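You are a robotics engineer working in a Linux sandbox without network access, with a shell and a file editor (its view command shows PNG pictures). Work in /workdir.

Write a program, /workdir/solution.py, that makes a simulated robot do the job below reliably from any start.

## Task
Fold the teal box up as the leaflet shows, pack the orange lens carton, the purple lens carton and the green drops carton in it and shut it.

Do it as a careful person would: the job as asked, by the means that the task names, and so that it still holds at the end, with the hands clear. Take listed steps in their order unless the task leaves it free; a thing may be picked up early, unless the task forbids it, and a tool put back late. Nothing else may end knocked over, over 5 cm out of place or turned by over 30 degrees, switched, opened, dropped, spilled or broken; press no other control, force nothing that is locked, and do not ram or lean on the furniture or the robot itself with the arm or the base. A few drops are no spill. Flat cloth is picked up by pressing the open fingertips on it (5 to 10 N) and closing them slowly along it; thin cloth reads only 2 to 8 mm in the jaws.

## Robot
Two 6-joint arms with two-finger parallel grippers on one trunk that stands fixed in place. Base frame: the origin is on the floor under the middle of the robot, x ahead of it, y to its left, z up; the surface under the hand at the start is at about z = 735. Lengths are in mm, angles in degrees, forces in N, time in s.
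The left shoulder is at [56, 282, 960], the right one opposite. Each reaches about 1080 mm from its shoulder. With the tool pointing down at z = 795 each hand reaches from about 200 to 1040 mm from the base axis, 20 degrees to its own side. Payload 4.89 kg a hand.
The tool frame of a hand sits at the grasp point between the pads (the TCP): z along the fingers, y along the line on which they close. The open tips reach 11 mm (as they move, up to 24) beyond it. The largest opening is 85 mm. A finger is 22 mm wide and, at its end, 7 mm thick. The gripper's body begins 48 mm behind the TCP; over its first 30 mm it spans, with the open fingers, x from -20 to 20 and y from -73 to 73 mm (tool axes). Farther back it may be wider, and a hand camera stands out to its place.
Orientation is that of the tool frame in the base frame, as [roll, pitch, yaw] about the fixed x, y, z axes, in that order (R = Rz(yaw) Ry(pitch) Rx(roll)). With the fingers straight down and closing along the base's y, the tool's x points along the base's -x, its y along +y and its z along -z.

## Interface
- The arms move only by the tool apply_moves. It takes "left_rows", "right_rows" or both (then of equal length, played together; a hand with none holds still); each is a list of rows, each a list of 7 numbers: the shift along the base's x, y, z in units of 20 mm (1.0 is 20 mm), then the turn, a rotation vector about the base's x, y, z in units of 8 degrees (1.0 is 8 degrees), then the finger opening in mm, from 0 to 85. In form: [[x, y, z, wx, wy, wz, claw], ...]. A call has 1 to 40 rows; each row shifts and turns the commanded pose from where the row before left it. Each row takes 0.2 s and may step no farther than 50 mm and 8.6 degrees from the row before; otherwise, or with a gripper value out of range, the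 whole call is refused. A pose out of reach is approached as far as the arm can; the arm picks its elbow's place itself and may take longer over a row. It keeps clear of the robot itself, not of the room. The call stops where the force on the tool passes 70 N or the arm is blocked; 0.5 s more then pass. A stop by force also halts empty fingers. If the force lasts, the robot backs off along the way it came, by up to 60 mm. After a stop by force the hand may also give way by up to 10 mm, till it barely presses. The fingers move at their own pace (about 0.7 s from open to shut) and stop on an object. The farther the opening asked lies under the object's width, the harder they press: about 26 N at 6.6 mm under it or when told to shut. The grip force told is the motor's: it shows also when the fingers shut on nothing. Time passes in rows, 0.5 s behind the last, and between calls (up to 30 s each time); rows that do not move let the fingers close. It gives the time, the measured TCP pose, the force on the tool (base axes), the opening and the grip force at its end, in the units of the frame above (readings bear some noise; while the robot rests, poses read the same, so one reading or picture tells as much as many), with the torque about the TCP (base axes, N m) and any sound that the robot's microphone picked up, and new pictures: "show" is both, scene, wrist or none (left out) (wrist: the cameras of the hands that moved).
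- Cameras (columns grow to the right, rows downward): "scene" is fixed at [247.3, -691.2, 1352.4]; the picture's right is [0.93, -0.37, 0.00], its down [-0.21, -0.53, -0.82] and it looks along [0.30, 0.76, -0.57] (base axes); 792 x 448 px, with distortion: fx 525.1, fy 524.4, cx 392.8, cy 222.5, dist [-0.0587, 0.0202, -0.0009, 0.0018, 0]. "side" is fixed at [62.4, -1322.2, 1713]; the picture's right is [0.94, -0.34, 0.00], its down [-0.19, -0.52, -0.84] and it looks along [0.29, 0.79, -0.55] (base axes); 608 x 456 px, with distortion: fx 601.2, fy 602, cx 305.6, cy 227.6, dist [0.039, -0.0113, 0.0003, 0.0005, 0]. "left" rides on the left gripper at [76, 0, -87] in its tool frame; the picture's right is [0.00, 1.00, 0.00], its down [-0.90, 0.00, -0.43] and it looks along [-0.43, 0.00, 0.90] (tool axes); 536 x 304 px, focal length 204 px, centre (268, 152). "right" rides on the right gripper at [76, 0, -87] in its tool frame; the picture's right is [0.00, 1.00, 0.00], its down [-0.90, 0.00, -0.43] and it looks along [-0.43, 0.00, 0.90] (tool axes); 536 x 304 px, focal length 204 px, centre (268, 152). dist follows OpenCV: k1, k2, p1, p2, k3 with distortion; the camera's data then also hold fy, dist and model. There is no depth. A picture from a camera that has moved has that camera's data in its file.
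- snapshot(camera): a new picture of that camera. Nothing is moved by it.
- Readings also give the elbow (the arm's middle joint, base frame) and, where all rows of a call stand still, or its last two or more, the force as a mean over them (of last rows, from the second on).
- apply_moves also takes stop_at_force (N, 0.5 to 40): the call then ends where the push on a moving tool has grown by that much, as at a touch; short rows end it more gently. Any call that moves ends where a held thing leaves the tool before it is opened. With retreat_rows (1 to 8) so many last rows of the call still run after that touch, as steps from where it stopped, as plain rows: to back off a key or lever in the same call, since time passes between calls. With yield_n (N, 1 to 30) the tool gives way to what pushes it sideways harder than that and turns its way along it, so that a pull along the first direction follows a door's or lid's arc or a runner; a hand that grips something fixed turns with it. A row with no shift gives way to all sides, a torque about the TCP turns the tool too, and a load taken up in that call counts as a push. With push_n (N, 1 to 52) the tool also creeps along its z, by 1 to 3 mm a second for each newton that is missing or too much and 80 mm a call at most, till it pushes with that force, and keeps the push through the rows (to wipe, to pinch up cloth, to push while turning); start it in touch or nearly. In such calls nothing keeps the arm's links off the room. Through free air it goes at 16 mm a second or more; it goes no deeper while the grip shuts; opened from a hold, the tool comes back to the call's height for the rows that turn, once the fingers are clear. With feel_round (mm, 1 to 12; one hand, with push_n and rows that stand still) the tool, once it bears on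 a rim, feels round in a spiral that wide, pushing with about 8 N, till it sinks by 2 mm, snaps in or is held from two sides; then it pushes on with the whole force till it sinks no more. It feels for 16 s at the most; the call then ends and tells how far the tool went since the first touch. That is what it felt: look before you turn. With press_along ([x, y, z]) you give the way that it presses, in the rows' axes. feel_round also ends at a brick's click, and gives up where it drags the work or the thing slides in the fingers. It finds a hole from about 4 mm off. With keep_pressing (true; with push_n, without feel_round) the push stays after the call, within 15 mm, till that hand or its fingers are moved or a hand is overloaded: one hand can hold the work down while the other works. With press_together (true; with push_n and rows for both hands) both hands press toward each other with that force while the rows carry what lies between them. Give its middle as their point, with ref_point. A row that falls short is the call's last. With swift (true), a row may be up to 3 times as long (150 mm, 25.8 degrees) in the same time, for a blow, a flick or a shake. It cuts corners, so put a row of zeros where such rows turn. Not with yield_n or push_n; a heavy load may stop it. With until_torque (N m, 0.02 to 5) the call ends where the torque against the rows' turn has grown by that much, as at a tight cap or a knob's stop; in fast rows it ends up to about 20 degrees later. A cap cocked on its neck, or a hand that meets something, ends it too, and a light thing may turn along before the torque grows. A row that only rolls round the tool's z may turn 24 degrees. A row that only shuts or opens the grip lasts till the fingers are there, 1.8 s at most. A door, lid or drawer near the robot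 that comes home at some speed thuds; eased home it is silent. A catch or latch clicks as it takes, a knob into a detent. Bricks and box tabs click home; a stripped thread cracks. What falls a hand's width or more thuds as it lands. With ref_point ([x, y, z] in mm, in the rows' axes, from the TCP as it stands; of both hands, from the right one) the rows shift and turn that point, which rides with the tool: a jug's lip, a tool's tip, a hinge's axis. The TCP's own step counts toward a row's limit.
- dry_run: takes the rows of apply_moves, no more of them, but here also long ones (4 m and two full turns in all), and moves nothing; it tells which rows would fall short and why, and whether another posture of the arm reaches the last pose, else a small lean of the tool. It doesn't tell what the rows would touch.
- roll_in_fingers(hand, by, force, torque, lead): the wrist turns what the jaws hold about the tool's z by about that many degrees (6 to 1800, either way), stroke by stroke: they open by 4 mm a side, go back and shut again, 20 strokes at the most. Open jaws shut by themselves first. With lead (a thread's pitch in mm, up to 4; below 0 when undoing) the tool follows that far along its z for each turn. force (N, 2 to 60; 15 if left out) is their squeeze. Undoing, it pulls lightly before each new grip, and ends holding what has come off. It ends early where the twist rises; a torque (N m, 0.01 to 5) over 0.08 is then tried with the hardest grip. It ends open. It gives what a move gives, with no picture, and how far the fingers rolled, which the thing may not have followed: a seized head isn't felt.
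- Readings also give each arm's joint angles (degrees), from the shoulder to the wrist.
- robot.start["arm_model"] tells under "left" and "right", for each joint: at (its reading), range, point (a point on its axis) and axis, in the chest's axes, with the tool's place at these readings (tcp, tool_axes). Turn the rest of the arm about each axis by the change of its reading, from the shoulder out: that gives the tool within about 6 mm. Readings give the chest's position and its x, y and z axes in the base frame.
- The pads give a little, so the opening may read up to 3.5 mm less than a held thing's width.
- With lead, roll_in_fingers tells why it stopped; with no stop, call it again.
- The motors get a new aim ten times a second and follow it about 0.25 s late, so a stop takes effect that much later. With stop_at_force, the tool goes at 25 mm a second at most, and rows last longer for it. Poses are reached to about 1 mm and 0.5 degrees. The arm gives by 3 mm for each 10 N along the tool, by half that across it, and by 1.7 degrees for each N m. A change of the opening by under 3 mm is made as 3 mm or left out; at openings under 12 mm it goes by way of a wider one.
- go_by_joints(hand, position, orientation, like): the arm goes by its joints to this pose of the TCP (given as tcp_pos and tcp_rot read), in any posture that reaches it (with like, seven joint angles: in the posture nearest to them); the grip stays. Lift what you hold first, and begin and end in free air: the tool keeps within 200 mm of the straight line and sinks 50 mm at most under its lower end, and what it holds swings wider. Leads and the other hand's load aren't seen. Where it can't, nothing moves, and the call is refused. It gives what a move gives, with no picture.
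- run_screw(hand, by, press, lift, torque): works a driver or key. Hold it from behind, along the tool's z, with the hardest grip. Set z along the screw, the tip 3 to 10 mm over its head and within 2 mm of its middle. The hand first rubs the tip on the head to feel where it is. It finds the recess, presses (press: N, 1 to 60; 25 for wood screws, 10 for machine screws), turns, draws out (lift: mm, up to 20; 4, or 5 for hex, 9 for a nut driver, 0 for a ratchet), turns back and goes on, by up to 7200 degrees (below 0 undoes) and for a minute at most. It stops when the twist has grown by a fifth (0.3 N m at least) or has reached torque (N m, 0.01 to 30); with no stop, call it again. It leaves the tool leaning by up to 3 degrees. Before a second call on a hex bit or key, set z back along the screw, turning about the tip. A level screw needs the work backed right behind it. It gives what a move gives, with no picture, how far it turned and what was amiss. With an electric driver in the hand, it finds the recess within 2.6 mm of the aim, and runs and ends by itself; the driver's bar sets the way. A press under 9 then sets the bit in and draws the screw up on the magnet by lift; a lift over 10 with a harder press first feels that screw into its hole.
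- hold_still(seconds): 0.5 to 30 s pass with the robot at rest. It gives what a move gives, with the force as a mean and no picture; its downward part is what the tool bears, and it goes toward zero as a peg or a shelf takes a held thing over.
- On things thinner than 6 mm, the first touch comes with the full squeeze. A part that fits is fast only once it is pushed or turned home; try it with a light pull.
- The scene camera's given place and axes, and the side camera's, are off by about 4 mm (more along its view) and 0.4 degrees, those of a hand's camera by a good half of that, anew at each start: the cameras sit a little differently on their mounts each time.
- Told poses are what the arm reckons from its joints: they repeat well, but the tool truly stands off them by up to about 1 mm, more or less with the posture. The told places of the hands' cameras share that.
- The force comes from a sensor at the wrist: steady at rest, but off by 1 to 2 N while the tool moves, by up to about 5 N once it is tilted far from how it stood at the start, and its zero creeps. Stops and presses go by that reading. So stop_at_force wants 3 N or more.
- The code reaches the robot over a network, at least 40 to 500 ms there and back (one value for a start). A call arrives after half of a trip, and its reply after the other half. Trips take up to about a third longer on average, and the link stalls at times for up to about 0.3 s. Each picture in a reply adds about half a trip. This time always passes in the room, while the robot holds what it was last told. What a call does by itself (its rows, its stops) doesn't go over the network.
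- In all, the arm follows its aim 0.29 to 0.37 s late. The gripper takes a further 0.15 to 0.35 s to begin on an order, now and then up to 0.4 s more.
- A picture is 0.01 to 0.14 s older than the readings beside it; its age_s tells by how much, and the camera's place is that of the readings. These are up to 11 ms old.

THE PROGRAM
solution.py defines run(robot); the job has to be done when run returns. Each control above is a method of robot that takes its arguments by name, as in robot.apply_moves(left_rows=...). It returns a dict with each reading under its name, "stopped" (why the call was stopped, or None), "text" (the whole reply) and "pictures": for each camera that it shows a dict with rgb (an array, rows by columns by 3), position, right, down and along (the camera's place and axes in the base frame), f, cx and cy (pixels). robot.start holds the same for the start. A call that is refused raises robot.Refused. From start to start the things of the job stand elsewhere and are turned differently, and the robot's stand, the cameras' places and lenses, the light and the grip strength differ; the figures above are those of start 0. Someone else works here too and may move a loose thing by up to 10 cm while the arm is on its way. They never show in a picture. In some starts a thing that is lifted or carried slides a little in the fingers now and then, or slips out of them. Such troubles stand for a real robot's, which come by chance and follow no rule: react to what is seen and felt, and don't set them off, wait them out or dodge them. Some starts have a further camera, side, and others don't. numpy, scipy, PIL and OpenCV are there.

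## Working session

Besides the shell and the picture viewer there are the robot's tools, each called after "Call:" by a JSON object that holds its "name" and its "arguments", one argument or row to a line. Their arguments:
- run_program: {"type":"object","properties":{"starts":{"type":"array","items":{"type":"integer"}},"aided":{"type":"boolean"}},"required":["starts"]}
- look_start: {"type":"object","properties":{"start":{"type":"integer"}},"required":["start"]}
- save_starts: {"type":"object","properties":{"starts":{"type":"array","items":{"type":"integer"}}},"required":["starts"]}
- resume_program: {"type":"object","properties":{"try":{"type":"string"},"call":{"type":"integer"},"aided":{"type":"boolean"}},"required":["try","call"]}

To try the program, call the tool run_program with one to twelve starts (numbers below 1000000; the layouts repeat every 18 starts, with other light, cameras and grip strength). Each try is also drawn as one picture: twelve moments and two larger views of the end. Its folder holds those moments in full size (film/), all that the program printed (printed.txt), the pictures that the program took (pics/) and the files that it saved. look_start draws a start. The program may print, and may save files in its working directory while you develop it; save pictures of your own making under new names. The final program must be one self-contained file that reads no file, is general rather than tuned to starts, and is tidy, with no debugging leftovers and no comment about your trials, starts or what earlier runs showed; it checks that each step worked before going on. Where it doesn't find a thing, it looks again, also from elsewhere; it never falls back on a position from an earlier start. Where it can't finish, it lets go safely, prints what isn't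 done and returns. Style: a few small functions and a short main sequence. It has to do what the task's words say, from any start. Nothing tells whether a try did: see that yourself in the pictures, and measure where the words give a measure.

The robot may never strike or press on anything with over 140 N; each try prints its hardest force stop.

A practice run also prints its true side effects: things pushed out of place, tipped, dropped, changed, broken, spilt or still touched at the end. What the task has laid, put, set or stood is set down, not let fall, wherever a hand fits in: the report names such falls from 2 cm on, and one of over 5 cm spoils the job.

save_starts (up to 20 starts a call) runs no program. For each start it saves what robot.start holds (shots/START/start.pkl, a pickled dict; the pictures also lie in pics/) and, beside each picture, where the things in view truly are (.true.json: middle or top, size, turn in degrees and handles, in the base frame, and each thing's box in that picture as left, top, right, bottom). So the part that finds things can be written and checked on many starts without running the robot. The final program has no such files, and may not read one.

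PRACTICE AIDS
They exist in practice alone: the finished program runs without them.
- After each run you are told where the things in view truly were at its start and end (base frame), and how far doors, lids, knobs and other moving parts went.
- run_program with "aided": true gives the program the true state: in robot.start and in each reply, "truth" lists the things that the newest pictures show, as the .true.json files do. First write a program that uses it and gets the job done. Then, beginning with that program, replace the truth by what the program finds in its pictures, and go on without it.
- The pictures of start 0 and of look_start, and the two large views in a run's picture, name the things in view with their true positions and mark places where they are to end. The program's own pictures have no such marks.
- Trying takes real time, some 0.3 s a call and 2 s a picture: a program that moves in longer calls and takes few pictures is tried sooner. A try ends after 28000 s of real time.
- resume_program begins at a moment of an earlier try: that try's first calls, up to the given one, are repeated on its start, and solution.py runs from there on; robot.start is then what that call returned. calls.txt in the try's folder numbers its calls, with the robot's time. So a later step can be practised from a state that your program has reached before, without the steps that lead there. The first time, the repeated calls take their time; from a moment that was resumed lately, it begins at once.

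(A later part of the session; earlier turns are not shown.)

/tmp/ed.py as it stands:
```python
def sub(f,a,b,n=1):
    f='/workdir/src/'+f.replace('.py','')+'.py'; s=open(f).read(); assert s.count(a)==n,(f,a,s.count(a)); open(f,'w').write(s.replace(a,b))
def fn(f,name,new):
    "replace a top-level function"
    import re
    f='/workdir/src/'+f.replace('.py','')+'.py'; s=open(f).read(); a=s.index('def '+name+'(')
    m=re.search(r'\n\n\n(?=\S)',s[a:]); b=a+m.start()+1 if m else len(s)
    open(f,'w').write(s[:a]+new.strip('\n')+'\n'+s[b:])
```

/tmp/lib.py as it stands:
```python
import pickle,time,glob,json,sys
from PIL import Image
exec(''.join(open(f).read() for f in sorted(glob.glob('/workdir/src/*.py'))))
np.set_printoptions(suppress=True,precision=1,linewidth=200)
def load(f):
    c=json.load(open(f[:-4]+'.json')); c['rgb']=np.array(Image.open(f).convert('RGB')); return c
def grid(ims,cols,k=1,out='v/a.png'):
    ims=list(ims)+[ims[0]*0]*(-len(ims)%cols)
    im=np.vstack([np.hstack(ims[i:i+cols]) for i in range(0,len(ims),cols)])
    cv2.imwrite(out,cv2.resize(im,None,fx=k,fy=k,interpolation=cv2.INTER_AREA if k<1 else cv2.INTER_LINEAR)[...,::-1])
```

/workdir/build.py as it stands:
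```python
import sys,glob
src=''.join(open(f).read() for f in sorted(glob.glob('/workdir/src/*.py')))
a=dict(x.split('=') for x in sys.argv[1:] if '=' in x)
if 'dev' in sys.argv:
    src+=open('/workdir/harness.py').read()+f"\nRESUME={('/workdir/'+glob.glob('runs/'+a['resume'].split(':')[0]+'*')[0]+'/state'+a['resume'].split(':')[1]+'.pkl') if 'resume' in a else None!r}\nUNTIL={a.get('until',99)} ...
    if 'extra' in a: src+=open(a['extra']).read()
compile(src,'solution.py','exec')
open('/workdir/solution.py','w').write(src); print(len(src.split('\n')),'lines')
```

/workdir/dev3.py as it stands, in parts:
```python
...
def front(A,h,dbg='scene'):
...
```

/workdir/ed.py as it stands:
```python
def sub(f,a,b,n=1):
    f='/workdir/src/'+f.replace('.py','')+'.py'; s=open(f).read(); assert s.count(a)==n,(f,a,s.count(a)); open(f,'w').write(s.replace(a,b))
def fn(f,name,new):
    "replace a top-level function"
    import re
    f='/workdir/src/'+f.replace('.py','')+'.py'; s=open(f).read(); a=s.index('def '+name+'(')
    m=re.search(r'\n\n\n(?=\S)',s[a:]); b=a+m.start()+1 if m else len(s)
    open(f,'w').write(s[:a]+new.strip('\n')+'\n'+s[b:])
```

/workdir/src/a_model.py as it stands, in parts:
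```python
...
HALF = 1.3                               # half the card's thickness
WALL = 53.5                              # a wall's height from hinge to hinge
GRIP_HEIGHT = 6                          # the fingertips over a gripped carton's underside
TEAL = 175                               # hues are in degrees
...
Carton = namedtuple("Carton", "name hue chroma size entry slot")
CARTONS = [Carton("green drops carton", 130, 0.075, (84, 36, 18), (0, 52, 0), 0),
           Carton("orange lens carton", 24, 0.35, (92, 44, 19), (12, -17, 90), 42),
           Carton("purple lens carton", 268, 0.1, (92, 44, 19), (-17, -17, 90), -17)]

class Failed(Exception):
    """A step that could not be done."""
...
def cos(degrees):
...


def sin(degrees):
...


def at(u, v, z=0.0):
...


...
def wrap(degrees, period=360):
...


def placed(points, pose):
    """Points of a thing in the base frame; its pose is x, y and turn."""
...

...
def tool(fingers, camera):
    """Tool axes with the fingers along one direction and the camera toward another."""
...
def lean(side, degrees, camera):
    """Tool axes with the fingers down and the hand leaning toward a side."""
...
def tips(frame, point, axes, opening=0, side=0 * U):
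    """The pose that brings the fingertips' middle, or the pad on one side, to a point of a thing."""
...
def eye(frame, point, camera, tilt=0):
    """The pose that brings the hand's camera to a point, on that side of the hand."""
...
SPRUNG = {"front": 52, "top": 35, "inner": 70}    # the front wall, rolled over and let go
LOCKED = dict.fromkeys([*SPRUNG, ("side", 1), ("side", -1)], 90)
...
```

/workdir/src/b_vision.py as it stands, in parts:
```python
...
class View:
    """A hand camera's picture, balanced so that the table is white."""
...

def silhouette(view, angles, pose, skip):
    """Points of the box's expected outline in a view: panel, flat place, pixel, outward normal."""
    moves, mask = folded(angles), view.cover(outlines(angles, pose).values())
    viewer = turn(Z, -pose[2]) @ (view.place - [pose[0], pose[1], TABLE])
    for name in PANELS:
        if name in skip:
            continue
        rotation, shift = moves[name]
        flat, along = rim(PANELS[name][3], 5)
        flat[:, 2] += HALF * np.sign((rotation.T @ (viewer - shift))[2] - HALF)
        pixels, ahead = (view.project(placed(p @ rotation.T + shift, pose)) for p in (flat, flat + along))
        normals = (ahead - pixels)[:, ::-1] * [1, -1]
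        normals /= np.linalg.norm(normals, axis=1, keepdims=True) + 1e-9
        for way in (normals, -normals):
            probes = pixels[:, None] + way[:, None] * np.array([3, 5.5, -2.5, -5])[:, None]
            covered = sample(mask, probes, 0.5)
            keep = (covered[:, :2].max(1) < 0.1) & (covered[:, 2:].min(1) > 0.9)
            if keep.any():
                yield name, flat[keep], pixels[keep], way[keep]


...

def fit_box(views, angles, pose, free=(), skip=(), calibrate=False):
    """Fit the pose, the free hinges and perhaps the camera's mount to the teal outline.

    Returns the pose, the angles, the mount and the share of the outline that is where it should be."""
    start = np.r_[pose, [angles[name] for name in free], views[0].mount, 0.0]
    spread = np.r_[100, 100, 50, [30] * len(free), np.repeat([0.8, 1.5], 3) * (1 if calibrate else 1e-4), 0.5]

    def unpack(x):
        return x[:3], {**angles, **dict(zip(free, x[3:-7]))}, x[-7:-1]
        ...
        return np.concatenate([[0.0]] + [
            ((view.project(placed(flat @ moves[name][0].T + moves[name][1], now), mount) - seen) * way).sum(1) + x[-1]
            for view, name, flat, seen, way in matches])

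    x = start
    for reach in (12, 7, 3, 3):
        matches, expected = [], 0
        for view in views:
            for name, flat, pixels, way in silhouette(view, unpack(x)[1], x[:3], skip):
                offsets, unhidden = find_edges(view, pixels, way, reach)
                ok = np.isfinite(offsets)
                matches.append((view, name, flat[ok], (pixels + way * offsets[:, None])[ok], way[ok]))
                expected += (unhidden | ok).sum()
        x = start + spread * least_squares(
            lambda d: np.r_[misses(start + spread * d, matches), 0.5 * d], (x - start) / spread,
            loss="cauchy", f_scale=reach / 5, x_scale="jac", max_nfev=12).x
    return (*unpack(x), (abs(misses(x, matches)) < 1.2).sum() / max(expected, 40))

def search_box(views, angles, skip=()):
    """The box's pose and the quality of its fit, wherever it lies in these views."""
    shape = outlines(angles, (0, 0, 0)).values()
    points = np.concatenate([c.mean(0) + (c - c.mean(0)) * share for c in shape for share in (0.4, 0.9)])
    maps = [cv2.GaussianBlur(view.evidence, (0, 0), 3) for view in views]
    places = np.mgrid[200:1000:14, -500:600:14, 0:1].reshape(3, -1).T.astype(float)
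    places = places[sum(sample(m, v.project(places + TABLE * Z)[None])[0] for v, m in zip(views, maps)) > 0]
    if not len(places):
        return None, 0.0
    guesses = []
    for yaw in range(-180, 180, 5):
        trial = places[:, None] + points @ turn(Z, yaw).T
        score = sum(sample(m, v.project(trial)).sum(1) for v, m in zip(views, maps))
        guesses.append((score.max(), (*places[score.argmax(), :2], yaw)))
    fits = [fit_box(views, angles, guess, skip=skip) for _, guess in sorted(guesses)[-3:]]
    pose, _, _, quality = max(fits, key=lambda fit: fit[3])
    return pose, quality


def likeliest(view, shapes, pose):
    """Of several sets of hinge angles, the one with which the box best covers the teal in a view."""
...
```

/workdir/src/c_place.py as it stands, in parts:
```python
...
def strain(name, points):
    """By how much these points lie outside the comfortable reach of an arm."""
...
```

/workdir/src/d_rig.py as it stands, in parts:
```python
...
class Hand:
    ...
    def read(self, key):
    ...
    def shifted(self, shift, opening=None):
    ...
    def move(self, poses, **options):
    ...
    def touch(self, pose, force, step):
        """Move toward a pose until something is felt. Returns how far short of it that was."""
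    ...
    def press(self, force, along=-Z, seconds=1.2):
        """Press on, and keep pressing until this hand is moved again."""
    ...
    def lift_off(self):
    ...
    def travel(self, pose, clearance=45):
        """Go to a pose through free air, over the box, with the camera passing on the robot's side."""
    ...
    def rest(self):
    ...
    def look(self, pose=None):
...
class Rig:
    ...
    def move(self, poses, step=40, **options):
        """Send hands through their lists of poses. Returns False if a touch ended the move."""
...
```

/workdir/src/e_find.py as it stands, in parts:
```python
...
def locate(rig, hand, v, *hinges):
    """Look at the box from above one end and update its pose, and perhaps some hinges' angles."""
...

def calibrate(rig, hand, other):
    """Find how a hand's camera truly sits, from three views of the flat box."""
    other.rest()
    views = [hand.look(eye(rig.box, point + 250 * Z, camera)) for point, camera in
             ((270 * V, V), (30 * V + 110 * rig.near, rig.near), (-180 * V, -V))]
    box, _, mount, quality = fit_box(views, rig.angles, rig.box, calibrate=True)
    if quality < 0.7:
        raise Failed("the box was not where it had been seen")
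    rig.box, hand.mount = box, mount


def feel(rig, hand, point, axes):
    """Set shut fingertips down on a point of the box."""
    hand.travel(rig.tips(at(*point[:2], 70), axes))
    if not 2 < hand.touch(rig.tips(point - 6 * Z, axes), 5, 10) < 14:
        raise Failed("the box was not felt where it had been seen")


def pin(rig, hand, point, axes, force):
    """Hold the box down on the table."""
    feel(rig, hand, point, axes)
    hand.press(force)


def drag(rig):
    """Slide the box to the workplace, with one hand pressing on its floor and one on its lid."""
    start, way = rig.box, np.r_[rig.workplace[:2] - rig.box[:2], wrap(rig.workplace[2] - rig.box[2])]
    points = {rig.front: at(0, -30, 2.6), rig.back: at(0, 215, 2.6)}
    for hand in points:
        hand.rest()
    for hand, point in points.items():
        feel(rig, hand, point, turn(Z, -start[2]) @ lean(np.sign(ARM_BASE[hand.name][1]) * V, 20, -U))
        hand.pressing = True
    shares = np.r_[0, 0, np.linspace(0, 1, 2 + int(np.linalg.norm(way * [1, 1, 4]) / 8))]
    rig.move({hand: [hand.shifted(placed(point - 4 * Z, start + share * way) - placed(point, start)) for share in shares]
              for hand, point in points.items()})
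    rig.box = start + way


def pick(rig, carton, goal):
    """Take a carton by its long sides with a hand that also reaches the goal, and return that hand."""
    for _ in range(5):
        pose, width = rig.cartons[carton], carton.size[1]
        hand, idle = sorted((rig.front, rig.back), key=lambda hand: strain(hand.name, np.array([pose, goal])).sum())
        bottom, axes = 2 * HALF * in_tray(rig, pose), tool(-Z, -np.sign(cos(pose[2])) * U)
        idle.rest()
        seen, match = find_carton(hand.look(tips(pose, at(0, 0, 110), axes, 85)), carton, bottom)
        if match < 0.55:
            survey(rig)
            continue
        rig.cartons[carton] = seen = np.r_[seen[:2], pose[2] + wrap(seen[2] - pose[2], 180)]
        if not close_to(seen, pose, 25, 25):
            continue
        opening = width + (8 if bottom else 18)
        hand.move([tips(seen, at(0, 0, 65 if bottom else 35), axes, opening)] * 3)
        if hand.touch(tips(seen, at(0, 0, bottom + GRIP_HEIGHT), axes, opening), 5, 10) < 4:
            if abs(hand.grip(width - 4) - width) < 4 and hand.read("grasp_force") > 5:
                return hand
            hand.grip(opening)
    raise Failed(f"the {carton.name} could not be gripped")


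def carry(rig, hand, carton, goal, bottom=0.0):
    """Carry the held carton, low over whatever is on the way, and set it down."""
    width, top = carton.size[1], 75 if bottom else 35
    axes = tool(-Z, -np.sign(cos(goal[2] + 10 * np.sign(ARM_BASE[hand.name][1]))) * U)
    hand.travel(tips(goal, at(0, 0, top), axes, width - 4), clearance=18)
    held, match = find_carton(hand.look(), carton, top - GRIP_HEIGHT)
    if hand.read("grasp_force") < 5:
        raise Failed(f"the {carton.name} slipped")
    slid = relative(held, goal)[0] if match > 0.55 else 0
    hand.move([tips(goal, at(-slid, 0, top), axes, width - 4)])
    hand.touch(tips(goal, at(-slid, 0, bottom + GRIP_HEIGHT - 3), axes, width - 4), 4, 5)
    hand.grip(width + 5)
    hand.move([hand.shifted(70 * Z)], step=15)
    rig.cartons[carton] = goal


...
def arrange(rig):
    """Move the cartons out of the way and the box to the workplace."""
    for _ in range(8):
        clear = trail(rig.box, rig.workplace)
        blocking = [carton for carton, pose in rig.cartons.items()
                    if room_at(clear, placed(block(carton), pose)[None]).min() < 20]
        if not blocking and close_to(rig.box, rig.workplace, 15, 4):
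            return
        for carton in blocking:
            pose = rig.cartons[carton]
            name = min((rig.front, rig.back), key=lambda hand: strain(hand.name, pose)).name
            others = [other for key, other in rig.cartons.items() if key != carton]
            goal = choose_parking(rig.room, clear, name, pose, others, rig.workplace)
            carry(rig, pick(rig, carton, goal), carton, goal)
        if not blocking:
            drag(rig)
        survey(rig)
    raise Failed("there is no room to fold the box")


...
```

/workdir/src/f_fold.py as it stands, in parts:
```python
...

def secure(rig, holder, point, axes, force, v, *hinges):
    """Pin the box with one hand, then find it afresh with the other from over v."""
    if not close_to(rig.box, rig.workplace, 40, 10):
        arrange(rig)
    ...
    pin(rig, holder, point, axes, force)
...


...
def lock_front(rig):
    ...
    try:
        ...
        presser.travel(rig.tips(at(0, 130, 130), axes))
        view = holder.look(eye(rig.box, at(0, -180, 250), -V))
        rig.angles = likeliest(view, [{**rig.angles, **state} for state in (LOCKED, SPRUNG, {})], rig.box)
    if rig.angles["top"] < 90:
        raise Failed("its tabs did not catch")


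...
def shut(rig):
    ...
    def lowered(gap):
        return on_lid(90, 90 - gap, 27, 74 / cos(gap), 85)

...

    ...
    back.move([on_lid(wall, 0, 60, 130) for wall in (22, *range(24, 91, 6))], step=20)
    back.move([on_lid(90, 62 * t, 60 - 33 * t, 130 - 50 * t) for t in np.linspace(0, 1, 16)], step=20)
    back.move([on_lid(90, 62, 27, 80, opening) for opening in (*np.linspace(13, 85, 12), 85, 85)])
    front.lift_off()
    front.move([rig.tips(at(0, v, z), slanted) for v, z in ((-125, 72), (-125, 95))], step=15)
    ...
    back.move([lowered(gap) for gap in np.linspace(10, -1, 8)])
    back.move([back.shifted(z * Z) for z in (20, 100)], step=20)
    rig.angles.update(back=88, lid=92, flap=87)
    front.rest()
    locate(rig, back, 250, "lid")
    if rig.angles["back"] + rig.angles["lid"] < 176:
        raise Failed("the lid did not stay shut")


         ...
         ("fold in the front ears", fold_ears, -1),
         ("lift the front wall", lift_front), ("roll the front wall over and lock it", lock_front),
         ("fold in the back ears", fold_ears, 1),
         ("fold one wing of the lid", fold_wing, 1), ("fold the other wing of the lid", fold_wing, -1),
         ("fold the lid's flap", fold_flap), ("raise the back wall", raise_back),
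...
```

```bash
cd /workdir; cp -r src /tmp/src_045; python3 - <<'E'
exec(open('/workdir/ed.py').read())
# search: best guess of each distinct heading
sub('b_vision','''    fits = [fit_box(views, angles, guess, skip=skip) for _, guess in sorted(guesses)[-3:]]
''','''    peaks = [guess for k, guess in enumerate(guesses) if guess == max(guesses[(k + j) % 72] for j in range(-4, 5))]
    fits = [fit_box(views, angles, guess) for _, guess in sorted(peaks)[-3:]]
''')
sub('b_vision','def search_box(views, angles, skip=()):','def search_box(views, angles):')
sub('b_vision','def fit_box(views, angles, pose, free=(), skip=(), calibrate=False):','def fit_box(views, angles, pose, free=(), calibrate=False):')
sub('b_vision','silhouette(view, unpack(x)[1], x[:3], skip)','silhouette(view, unpack(x)[1], x[:3])')
sub('b_vision','def silhouette(view, angles, pose, skip):','def silhouette(view, angles, pose):')
sub('b_vision','''        if name in skip:
            continue
''','')
# drag
s=open('/workdir/src/e_find.py').read()
a=s.index('def feel('); b=s.index('def pick(')
s=s[:a]+'''def drag(rig):
    """Slide the flat box to the workplace, caged between fingertips in two opposite notches of its outline."""
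    def notches(side, slack):
        return {rig.front: at(side * (86 + slack), -146.5 - slack),
                rig.back: at(-side * (104.5 + 2.3 * slack), 146.5 + slack)}

    start, way = rig.box, np.r_[rig.workplace[:2] - rig.box[:2], wrap(rig.workplace[2] - rig.box[2])]
    side = min((1, -1), key=lambda side: sum(strain(hand.name, placed(point, pose)) for pose in (start, start + way)
                                             for hand, point in notches(side, 0).items()))
    axes, paths = tool(-Z, rig.near), {}
    for hand in rig.hands.values():
        hand.rest()
    for hand, point in notches(side, 6).items():
        hand.travel(rig.tips(point + 12 * Z, axes))
        z = hand.touch(rig.tips(point - 5 * Z, axes), 3, 2) - 4.5
        paths[hand] = [tips(start + share * way, notches(side, 0)[hand] + z * Z, axes)
                       for share in np.r_[0, 0, np.linspace(0, 1, 2 + int(np.linalg.norm(way * [1, 1, 3]) / 8)), 1, 1]]
    rig.move(paths)
    rig.box = start + way
    rig.move({hand: [rig.tips(point + z * Z, axes) for z in (2, 2, 40)] for hand, point in notches(side, 4).items()})


'''+s[b:]
open('/workdir/src/e_find.py','w').write(s)
sub('f_fold','''def secure(rig, holder,''','''def pin(rig, hand, point, axes, force):
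    """Set shut fingertips down on a point of the box and hold it down on the table."""
    hand.travel(rig.tips(at(*point[:2], 70), axes))
    if not 2 < hand.touch(rig.tips(point - 6 * Z, axes), 5, 10) < 14:
        raise Failed("the box was not felt where it had been seen")
    hand.press(force)


def secure(rig, holder,''')
sub('e_find','''    """Move the cartons out of the way and the box to the workplace."""
    for _ in range(8):
''','''    """Move the cartons out of the way and the box, while it is flat, to the workplace."""
    for _ in range(8):
        if any(angle > 20 for angle in rig.angles.values()):
            rig.workplace = rig.box
''')
# cartons
sub('a_model','GRIP_HEIGHT = 6 ','GRIP_HEIGHT = 4 ')
sub('a_model','(0, 52, 0), 0)','(0, 53, 0), 0)')
sub('a_model','(12, -17, 90), 42)','(12, -16, 90), 42)')
sub('a_model','(-17, -17, 90), -17)','(-17, -16, 90), -17)')
sub('e_find','''        if hand.touch(tips(seen, at(0, 0, bottom + GRIP_HEIGHT), axes, opening), 5, 10) < 4:''',
'''        if hand.touch(tips(seen, at(0, 0, bottom + GRIP_HEIGHT), axes, width)._replace(opening=opening), 5, 10) < 4:''')
sub('e_find','bottom + GRIP_HEIGHT - 3), axes, width - 4), 4, 5)','bottom + GRIP_HEIGHT - 1), axes, width - 4), 4, 5)')
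# states
sub('e_find','''def calibrate(rig, hand, other):''','''def tell_state(rig, hand, side, distance, states):
    """Look at the box from one side, and take the likeliest of these sets of hinge angles."""
    view = hand.look(eye(rig.box, distance * side + 250 * Z, side))
    rig.angles = likeliest(view, [{**rig.angles, **state} for state in states], rig.box)


def calibrate(rig, hand, other):''')
sub('f_fold','''        view = holder.look(eye(rig.box, at(0, -180, 250), -V))
        rig.angles = likeliest(view, [{**rig.angles, **state} for state in (LOCKED, SPRUNG, {})], rig.box)
    if rig.angles["top"] < 90:
        raise Failed("its tabs did not catch")
''','''        tell_state(rig, holder, -V, 180, (LOCKED, SPRUNG, {}))
    if rig.angles["top"] < 90:
        raise Failed("its tabs did not catch")


def seat_tabs(rig):
    rig.back.rest()
    locate(rig, rig.front, -180)
    pin(rig, rig.front, at(0, -76, 56), tool(-Z, rig.near), 35)
    rig.front.lift_off()
''')
sub('f_fold','''("roll the front wall over and lock it", lock_front),
''','''("roll the front wall over and lock it", lock_front),
         ("press the tabs right home", seat_tabs),
''')
# shut
sub('f_fold','return on_lid(90, 90 - gap, 27, 74 / cos(gap), 85)','return on_lid(90, 90 - gap, 27 + 0.4 * gap, 74, 85)')
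sub('f_fold','130 - 50 * t) for t in np.linspace(0, 1, 16)], step=20)','130 - 64 * t) for t in np.linspace(0, 1, 16)], step=20)')
sub('f_fold','''    back.move([on_lid(90, 62, 27, 80, opening) for opening in (*np.linspace(13, 85, 12), 85, 85)])
''','''    back.move([on_lid(90, 62, 27, 66, opening) for opening in (*np.linspace(13, 85, 12), 85, 85)])
    back.move([on_lid(90, 62, 38, 66, 85), lowered(28)], step=4)
''')
sub('f_fold','''    back.move([back.shifted(z * Z) for z in (20, 100)], step=20)
    rig.angles.update(back=88, lid=92, flap=87)
    front.rest()
    locate(rig, back, 250, "lid")
    if rig.angles["back"] + rig.angles["lid"] < 176:
        raise Failed("the lid did not stay shut")
''','''    home = back.read("tcp_pos")[2] < back.aim.place[2] + 3.5
    back.move([back.shifted(z * Z) for z in (20, 100)], step=20)
    back.rest()
    tell_state(rig, front, rig.near, 150, [{"back": a, "lid": a, "flap": a} for a in (90, 86, 80, 70, 60, 52)])
    if not home or rig.angles["lid"] < 90:
        raise Failed("it is still ajar")
''')
E
python3 - <<'E'
import os; os.chdir('/workdir')
exec(open('/tmp/lib.py').read())
V_=[View(load(f'runs/044_start7/pics/{n}.png'),np.zeros(6)) for n in ('082_left','083_right','085_left','086_right')]
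t=time.time(); print(search_box(V_,{}),time.time()-t)
near=-U
def on_lid(wall, lid, degrees, radius, opening=0):
    along, outward = at(0, cos(wall + lid), sin(wall + lid)), at(0, sin(wall + lid), -cos(wall + lid))
    axes = lean(V, degrees, near)
    across = axes[:, 1] * np.sign(axes[:, 1] @ V)
    point = at(0, 81 + WALL * cos(wall), HALF + WALL * sin(wall)) + radius * along
    p=point + (HALF + 2 * abs(across @ outward)) * outward + 2 * across
    return p, p+opening*across
print(on_lid(90,62,27,66,85),on_lid(90,62,38,66,85))
for g in (28,26,21,15,11,5,0,-1): print(g,on_lid(90,90-g,27+0.4*g,74,85), on_lid(90,90-g,27,74/cos(g),85)[1])
E
```

```text
(array([432.7,  48.2, -17.2]), np.float64(0.9605077574047954)) 16.390620708465576
(array([ 0. , 25.1, 86.1]), array([  0. , 100.9,  47.5])) (array([ 0. , 25.1, 86. ]), array([ 0. , 92.1, 33.7]))
28 (array([ 0. , 18. , 89.8]), array([ 0. , 84.8, 37.2])) [ 0.  85.1 55.8]
26 (array([ 0. , 16.8, 87.5]), array([ 0. , 84.3, 35.9])) [ 0.  85.1 52.6]
21 (array([ 0. , 14.2, 81.8]), array([ 0. , 83.5, 32.6])) [ 0.  85.1 45.1]
15 (array([ 0. , 11.7, 74.7]), array([ 0. , 83. , 28.4])) [ 0.  85.  36.8]
11 (array([ 0. , 10.4, 69.8]), array([ 0. , 83. , 25.6])) [ 0.  84.9 31.5]
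5 (array([ 0. ,  9.2, 62.4]), array([ 0. , 83.6, 21.2])) [ 0.  84.7 23.8]
0 (array([ 0. ,  8.8, 56.1]), array([ 0. , 84.5, 17.5])) [ 0.  84.5 17.5]
-1 (array([ 0. ,  8.8, 54.8]), array([ 0. , 84.8, 16.8])) [ 0.  84.5 16.2]
```

```bash
cd /workdir; python3 - <<'E'
exec(open('/workdir/ed.py').read())
sub('f_fold','27 + 0.4 * gap, 74, 85)','27 + 0.4 * gap, 72.5, 85)')
E
cat mock.py | head -70; python3 build.py dev
```

```text
"""Kinematic stand-in that only serves to catch Python errors."""
import sys,os,runpy,numpy as np,cv2
from scipy.spatial.transform import Rotation as Rot
os.makedirs('/tmp/mock',exist_ok=True); os.chdir('/tmp/mock')
G={'__name__':'sol'}; exec(compile(open('/workdir/solution.py').read(),'solution.py','exec'),G)
if 'RESUME' in G: G['RESUME']=None; G['UNTIL']=99
class Fake:
    class Refused(Exception): pass
    def __init__(s,box):
        R=G['tool'](-G['Z'],G['U']*-1.0)
        s.P={'left':[np.array([561,271,980.]),R,85.],'right':[np.array([707,-315,1002.]),R,85.]};s.t=0;s.f={'left':0,'right':0}
        s.box=np.array(box,float);s.ang={};s.c={c:np.array(p,float) for c,p in zip(G['CARTONS'],[(567,-116,-111),(559,-322,42),(389,-286,-69)])}
        s.b={c:0 for c in s.c};s.start=s.reply();s.maxrow=0
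    def reply(s,why=None):
        r={'t':s.t,'stopped':why,'text':'','pictures':{}}
        for h,(p,R,g) in s.P.items(): r.update({h+'_tcp_pos':list(p),h+'_tcp_rot':list(Rot.from_matrix(R).as_euler('xyz',degrees=True)),h+'_opening':g,h+'_wrist_force':[0,0,0],h+'_moment':[0,0,0],h+'_grasp_force':s.f[h]})
        return r
    def frames(s):
        f=sys._getframe();d={}
        while f: d.setdefault(f.f_code.co_name,f.f_locals);f=f.f_back
        return d
    def apply_moves(s,**k):
        F=s.frames();why=None;n=0
        for h in s.P:
            rows=k.get(h+'_rows',[]);assert len(rows)<=40;n=max(n,len(rows))
            for r in rows:
                r=np.array(r);assert np.linalg.norm(r[:3])*20<=50 and np.linalg.norm(r[3:6])*8<=8.6 and 0<=r[6]<=85,r
                s.P[h]=[s.P[h][0]+r[:3]*20,Rot.from_rotvec(r[3:6]*8,degrees=True).as_matrix()@s.P[h][1],r[6]]
            if rows:
                if 'stop_at_force' in k and ('pin' in F or 'lift_edge' in F): s.P[h][0]=s.P[h][0]+[0,0,6];why='in row 1 as much as was asked'
                if ('swing_ear' in F or 'raise_back' in F) and s.P[h][2]==0: s.P[h][2]=2.7
                held=('pick' in F or 'carry' in F) and s.P[h][2]<(F.get('pick') or F['carry'])['carton'].size[1]
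                s.f[h]=20*held
                if held: s.P[h][2]+=3
                if 'carry' in F and held: c=F['carry']['carton'];s.c[c]=F['carry']['goal'].copy();s.b[c]=max(F['carry']['bottom'],s.P[h][0][2]-735-29)
        if 'drag' in F: s.box=F['drag']['rig'].workplace+[2,1,.5]
        if 'fold_over' in F: s.ang[F['fold_over']['name']]=57 if F['fold_over']['name']=='flap' else 88
        if 'swing_ear' in F: s.ang['ear',F['swing_ear']['s'],F['swing_ear']['e']]=89
        if 'lift_front' in F and 'lift_edge' in F: s.ang['front']=38
        if 'roll_front' in F: s.ang.update(front=90,top=90,inner=90)
        if 'raise_back' in F and 'start' in F['raise_back'] and 'secure' not in F: s.ang['back']=40
        if 'pack' in F and 'behind' in F['pack']: c=F['pack']['carton'];s.c[c][:2]=G['placed'](np.array([c.slot,c.entry[1],0.]),s.box)[:2]
        if 'shut' in F and 'gaps' in F['shut']: s.ang.update(back=88,lid=93,flap=86)
        s.t+=.2*n+.8;return s.reply(why)
    def hold_still(s,seconds): s.t+=seconds;return s.reply()
    def snapshot(s,camera):
        if camera=='scene': return s.reply()
        p,R,_=s.P[camera];pic=dict(position=p+R@[76,0,-87],right=R@[0,1,0],down=R@[-.903,0,-.43],along=R@[-.43,0,.903],f=204.,cx=268.,cy=152.)
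        A=np.array([pic['right'],pic['down'],pic['along']]);im=np.full((304*3,536*3,3),170,np.uint8)
        def fill(P,col):
            l=(P-pic['position'])@A.T;px=(204*l[:,:2]/np.maximum(l[:,2:],10)+[268,152])*3-.5
            cv2.fillConvexPoly(im,cv2.convexHull(np.rint(px).astype(np.int32)),col) if len(P)==8 and col!=(30,110,104) else cv2.fillPoly(im,[np.rint(px).astype(np.int32)],col)
        for c in G['outlines'](s.ang,s.box).values(): fill(c,(30,110,104))
        if s.ang.get('lid',0)<50:
            for (c,q),col in zip(s.c.items(),[(40,130,55),(220,110,40),(110,60,170)]): fill(G['placed'](G['block'](c)+[0,0,s.b[c]],q),col)
        pic['rgb']=cv2.resize(im,(536,304),interpolation=cv2.INTER_AREA);r=s.reply();r['pictures']={camera:pic};s.t+=.5;return r
f=Fake((452,145,20));G['run'](f);print('t',f.t)
1127 lines
```

```bash
cd /workdir; sed -i "s/('pin' in F or 'lift_edge' in F)/('pin' in F or 'lift_edge' in F or 'drag' in F)/; s/=='flap' else 88/=='flap' else 93/; s/if 'pack' in F and 'behind' in F\['pack'\]/if 'pack' in F and 'end' in F['pack']/; s/back=88,lid=93,flap=86/back=89,lid=91,flap=88/; s/-735-29)/-735-27)/" mock.py; time python3 mock.py | tail -8; tail -5 /tmp/mock/log.txt | cut -c1-200
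```

```text
done
t 797.9999999999995
337 t795 travel<stand_clear:1002 l[101. 323. 320.] F[0. 0. 0.] g85.0 e0.0 
338 t798 travel<stand_clear:1002 r[  95.5 -265.   320. ] F[0. 0. 0.] g85.0 e0.0 
===== end 338
339 SNAP scene 
### done
real	0m52.122s
user	0m51.331s
sys	0m1.216s
```

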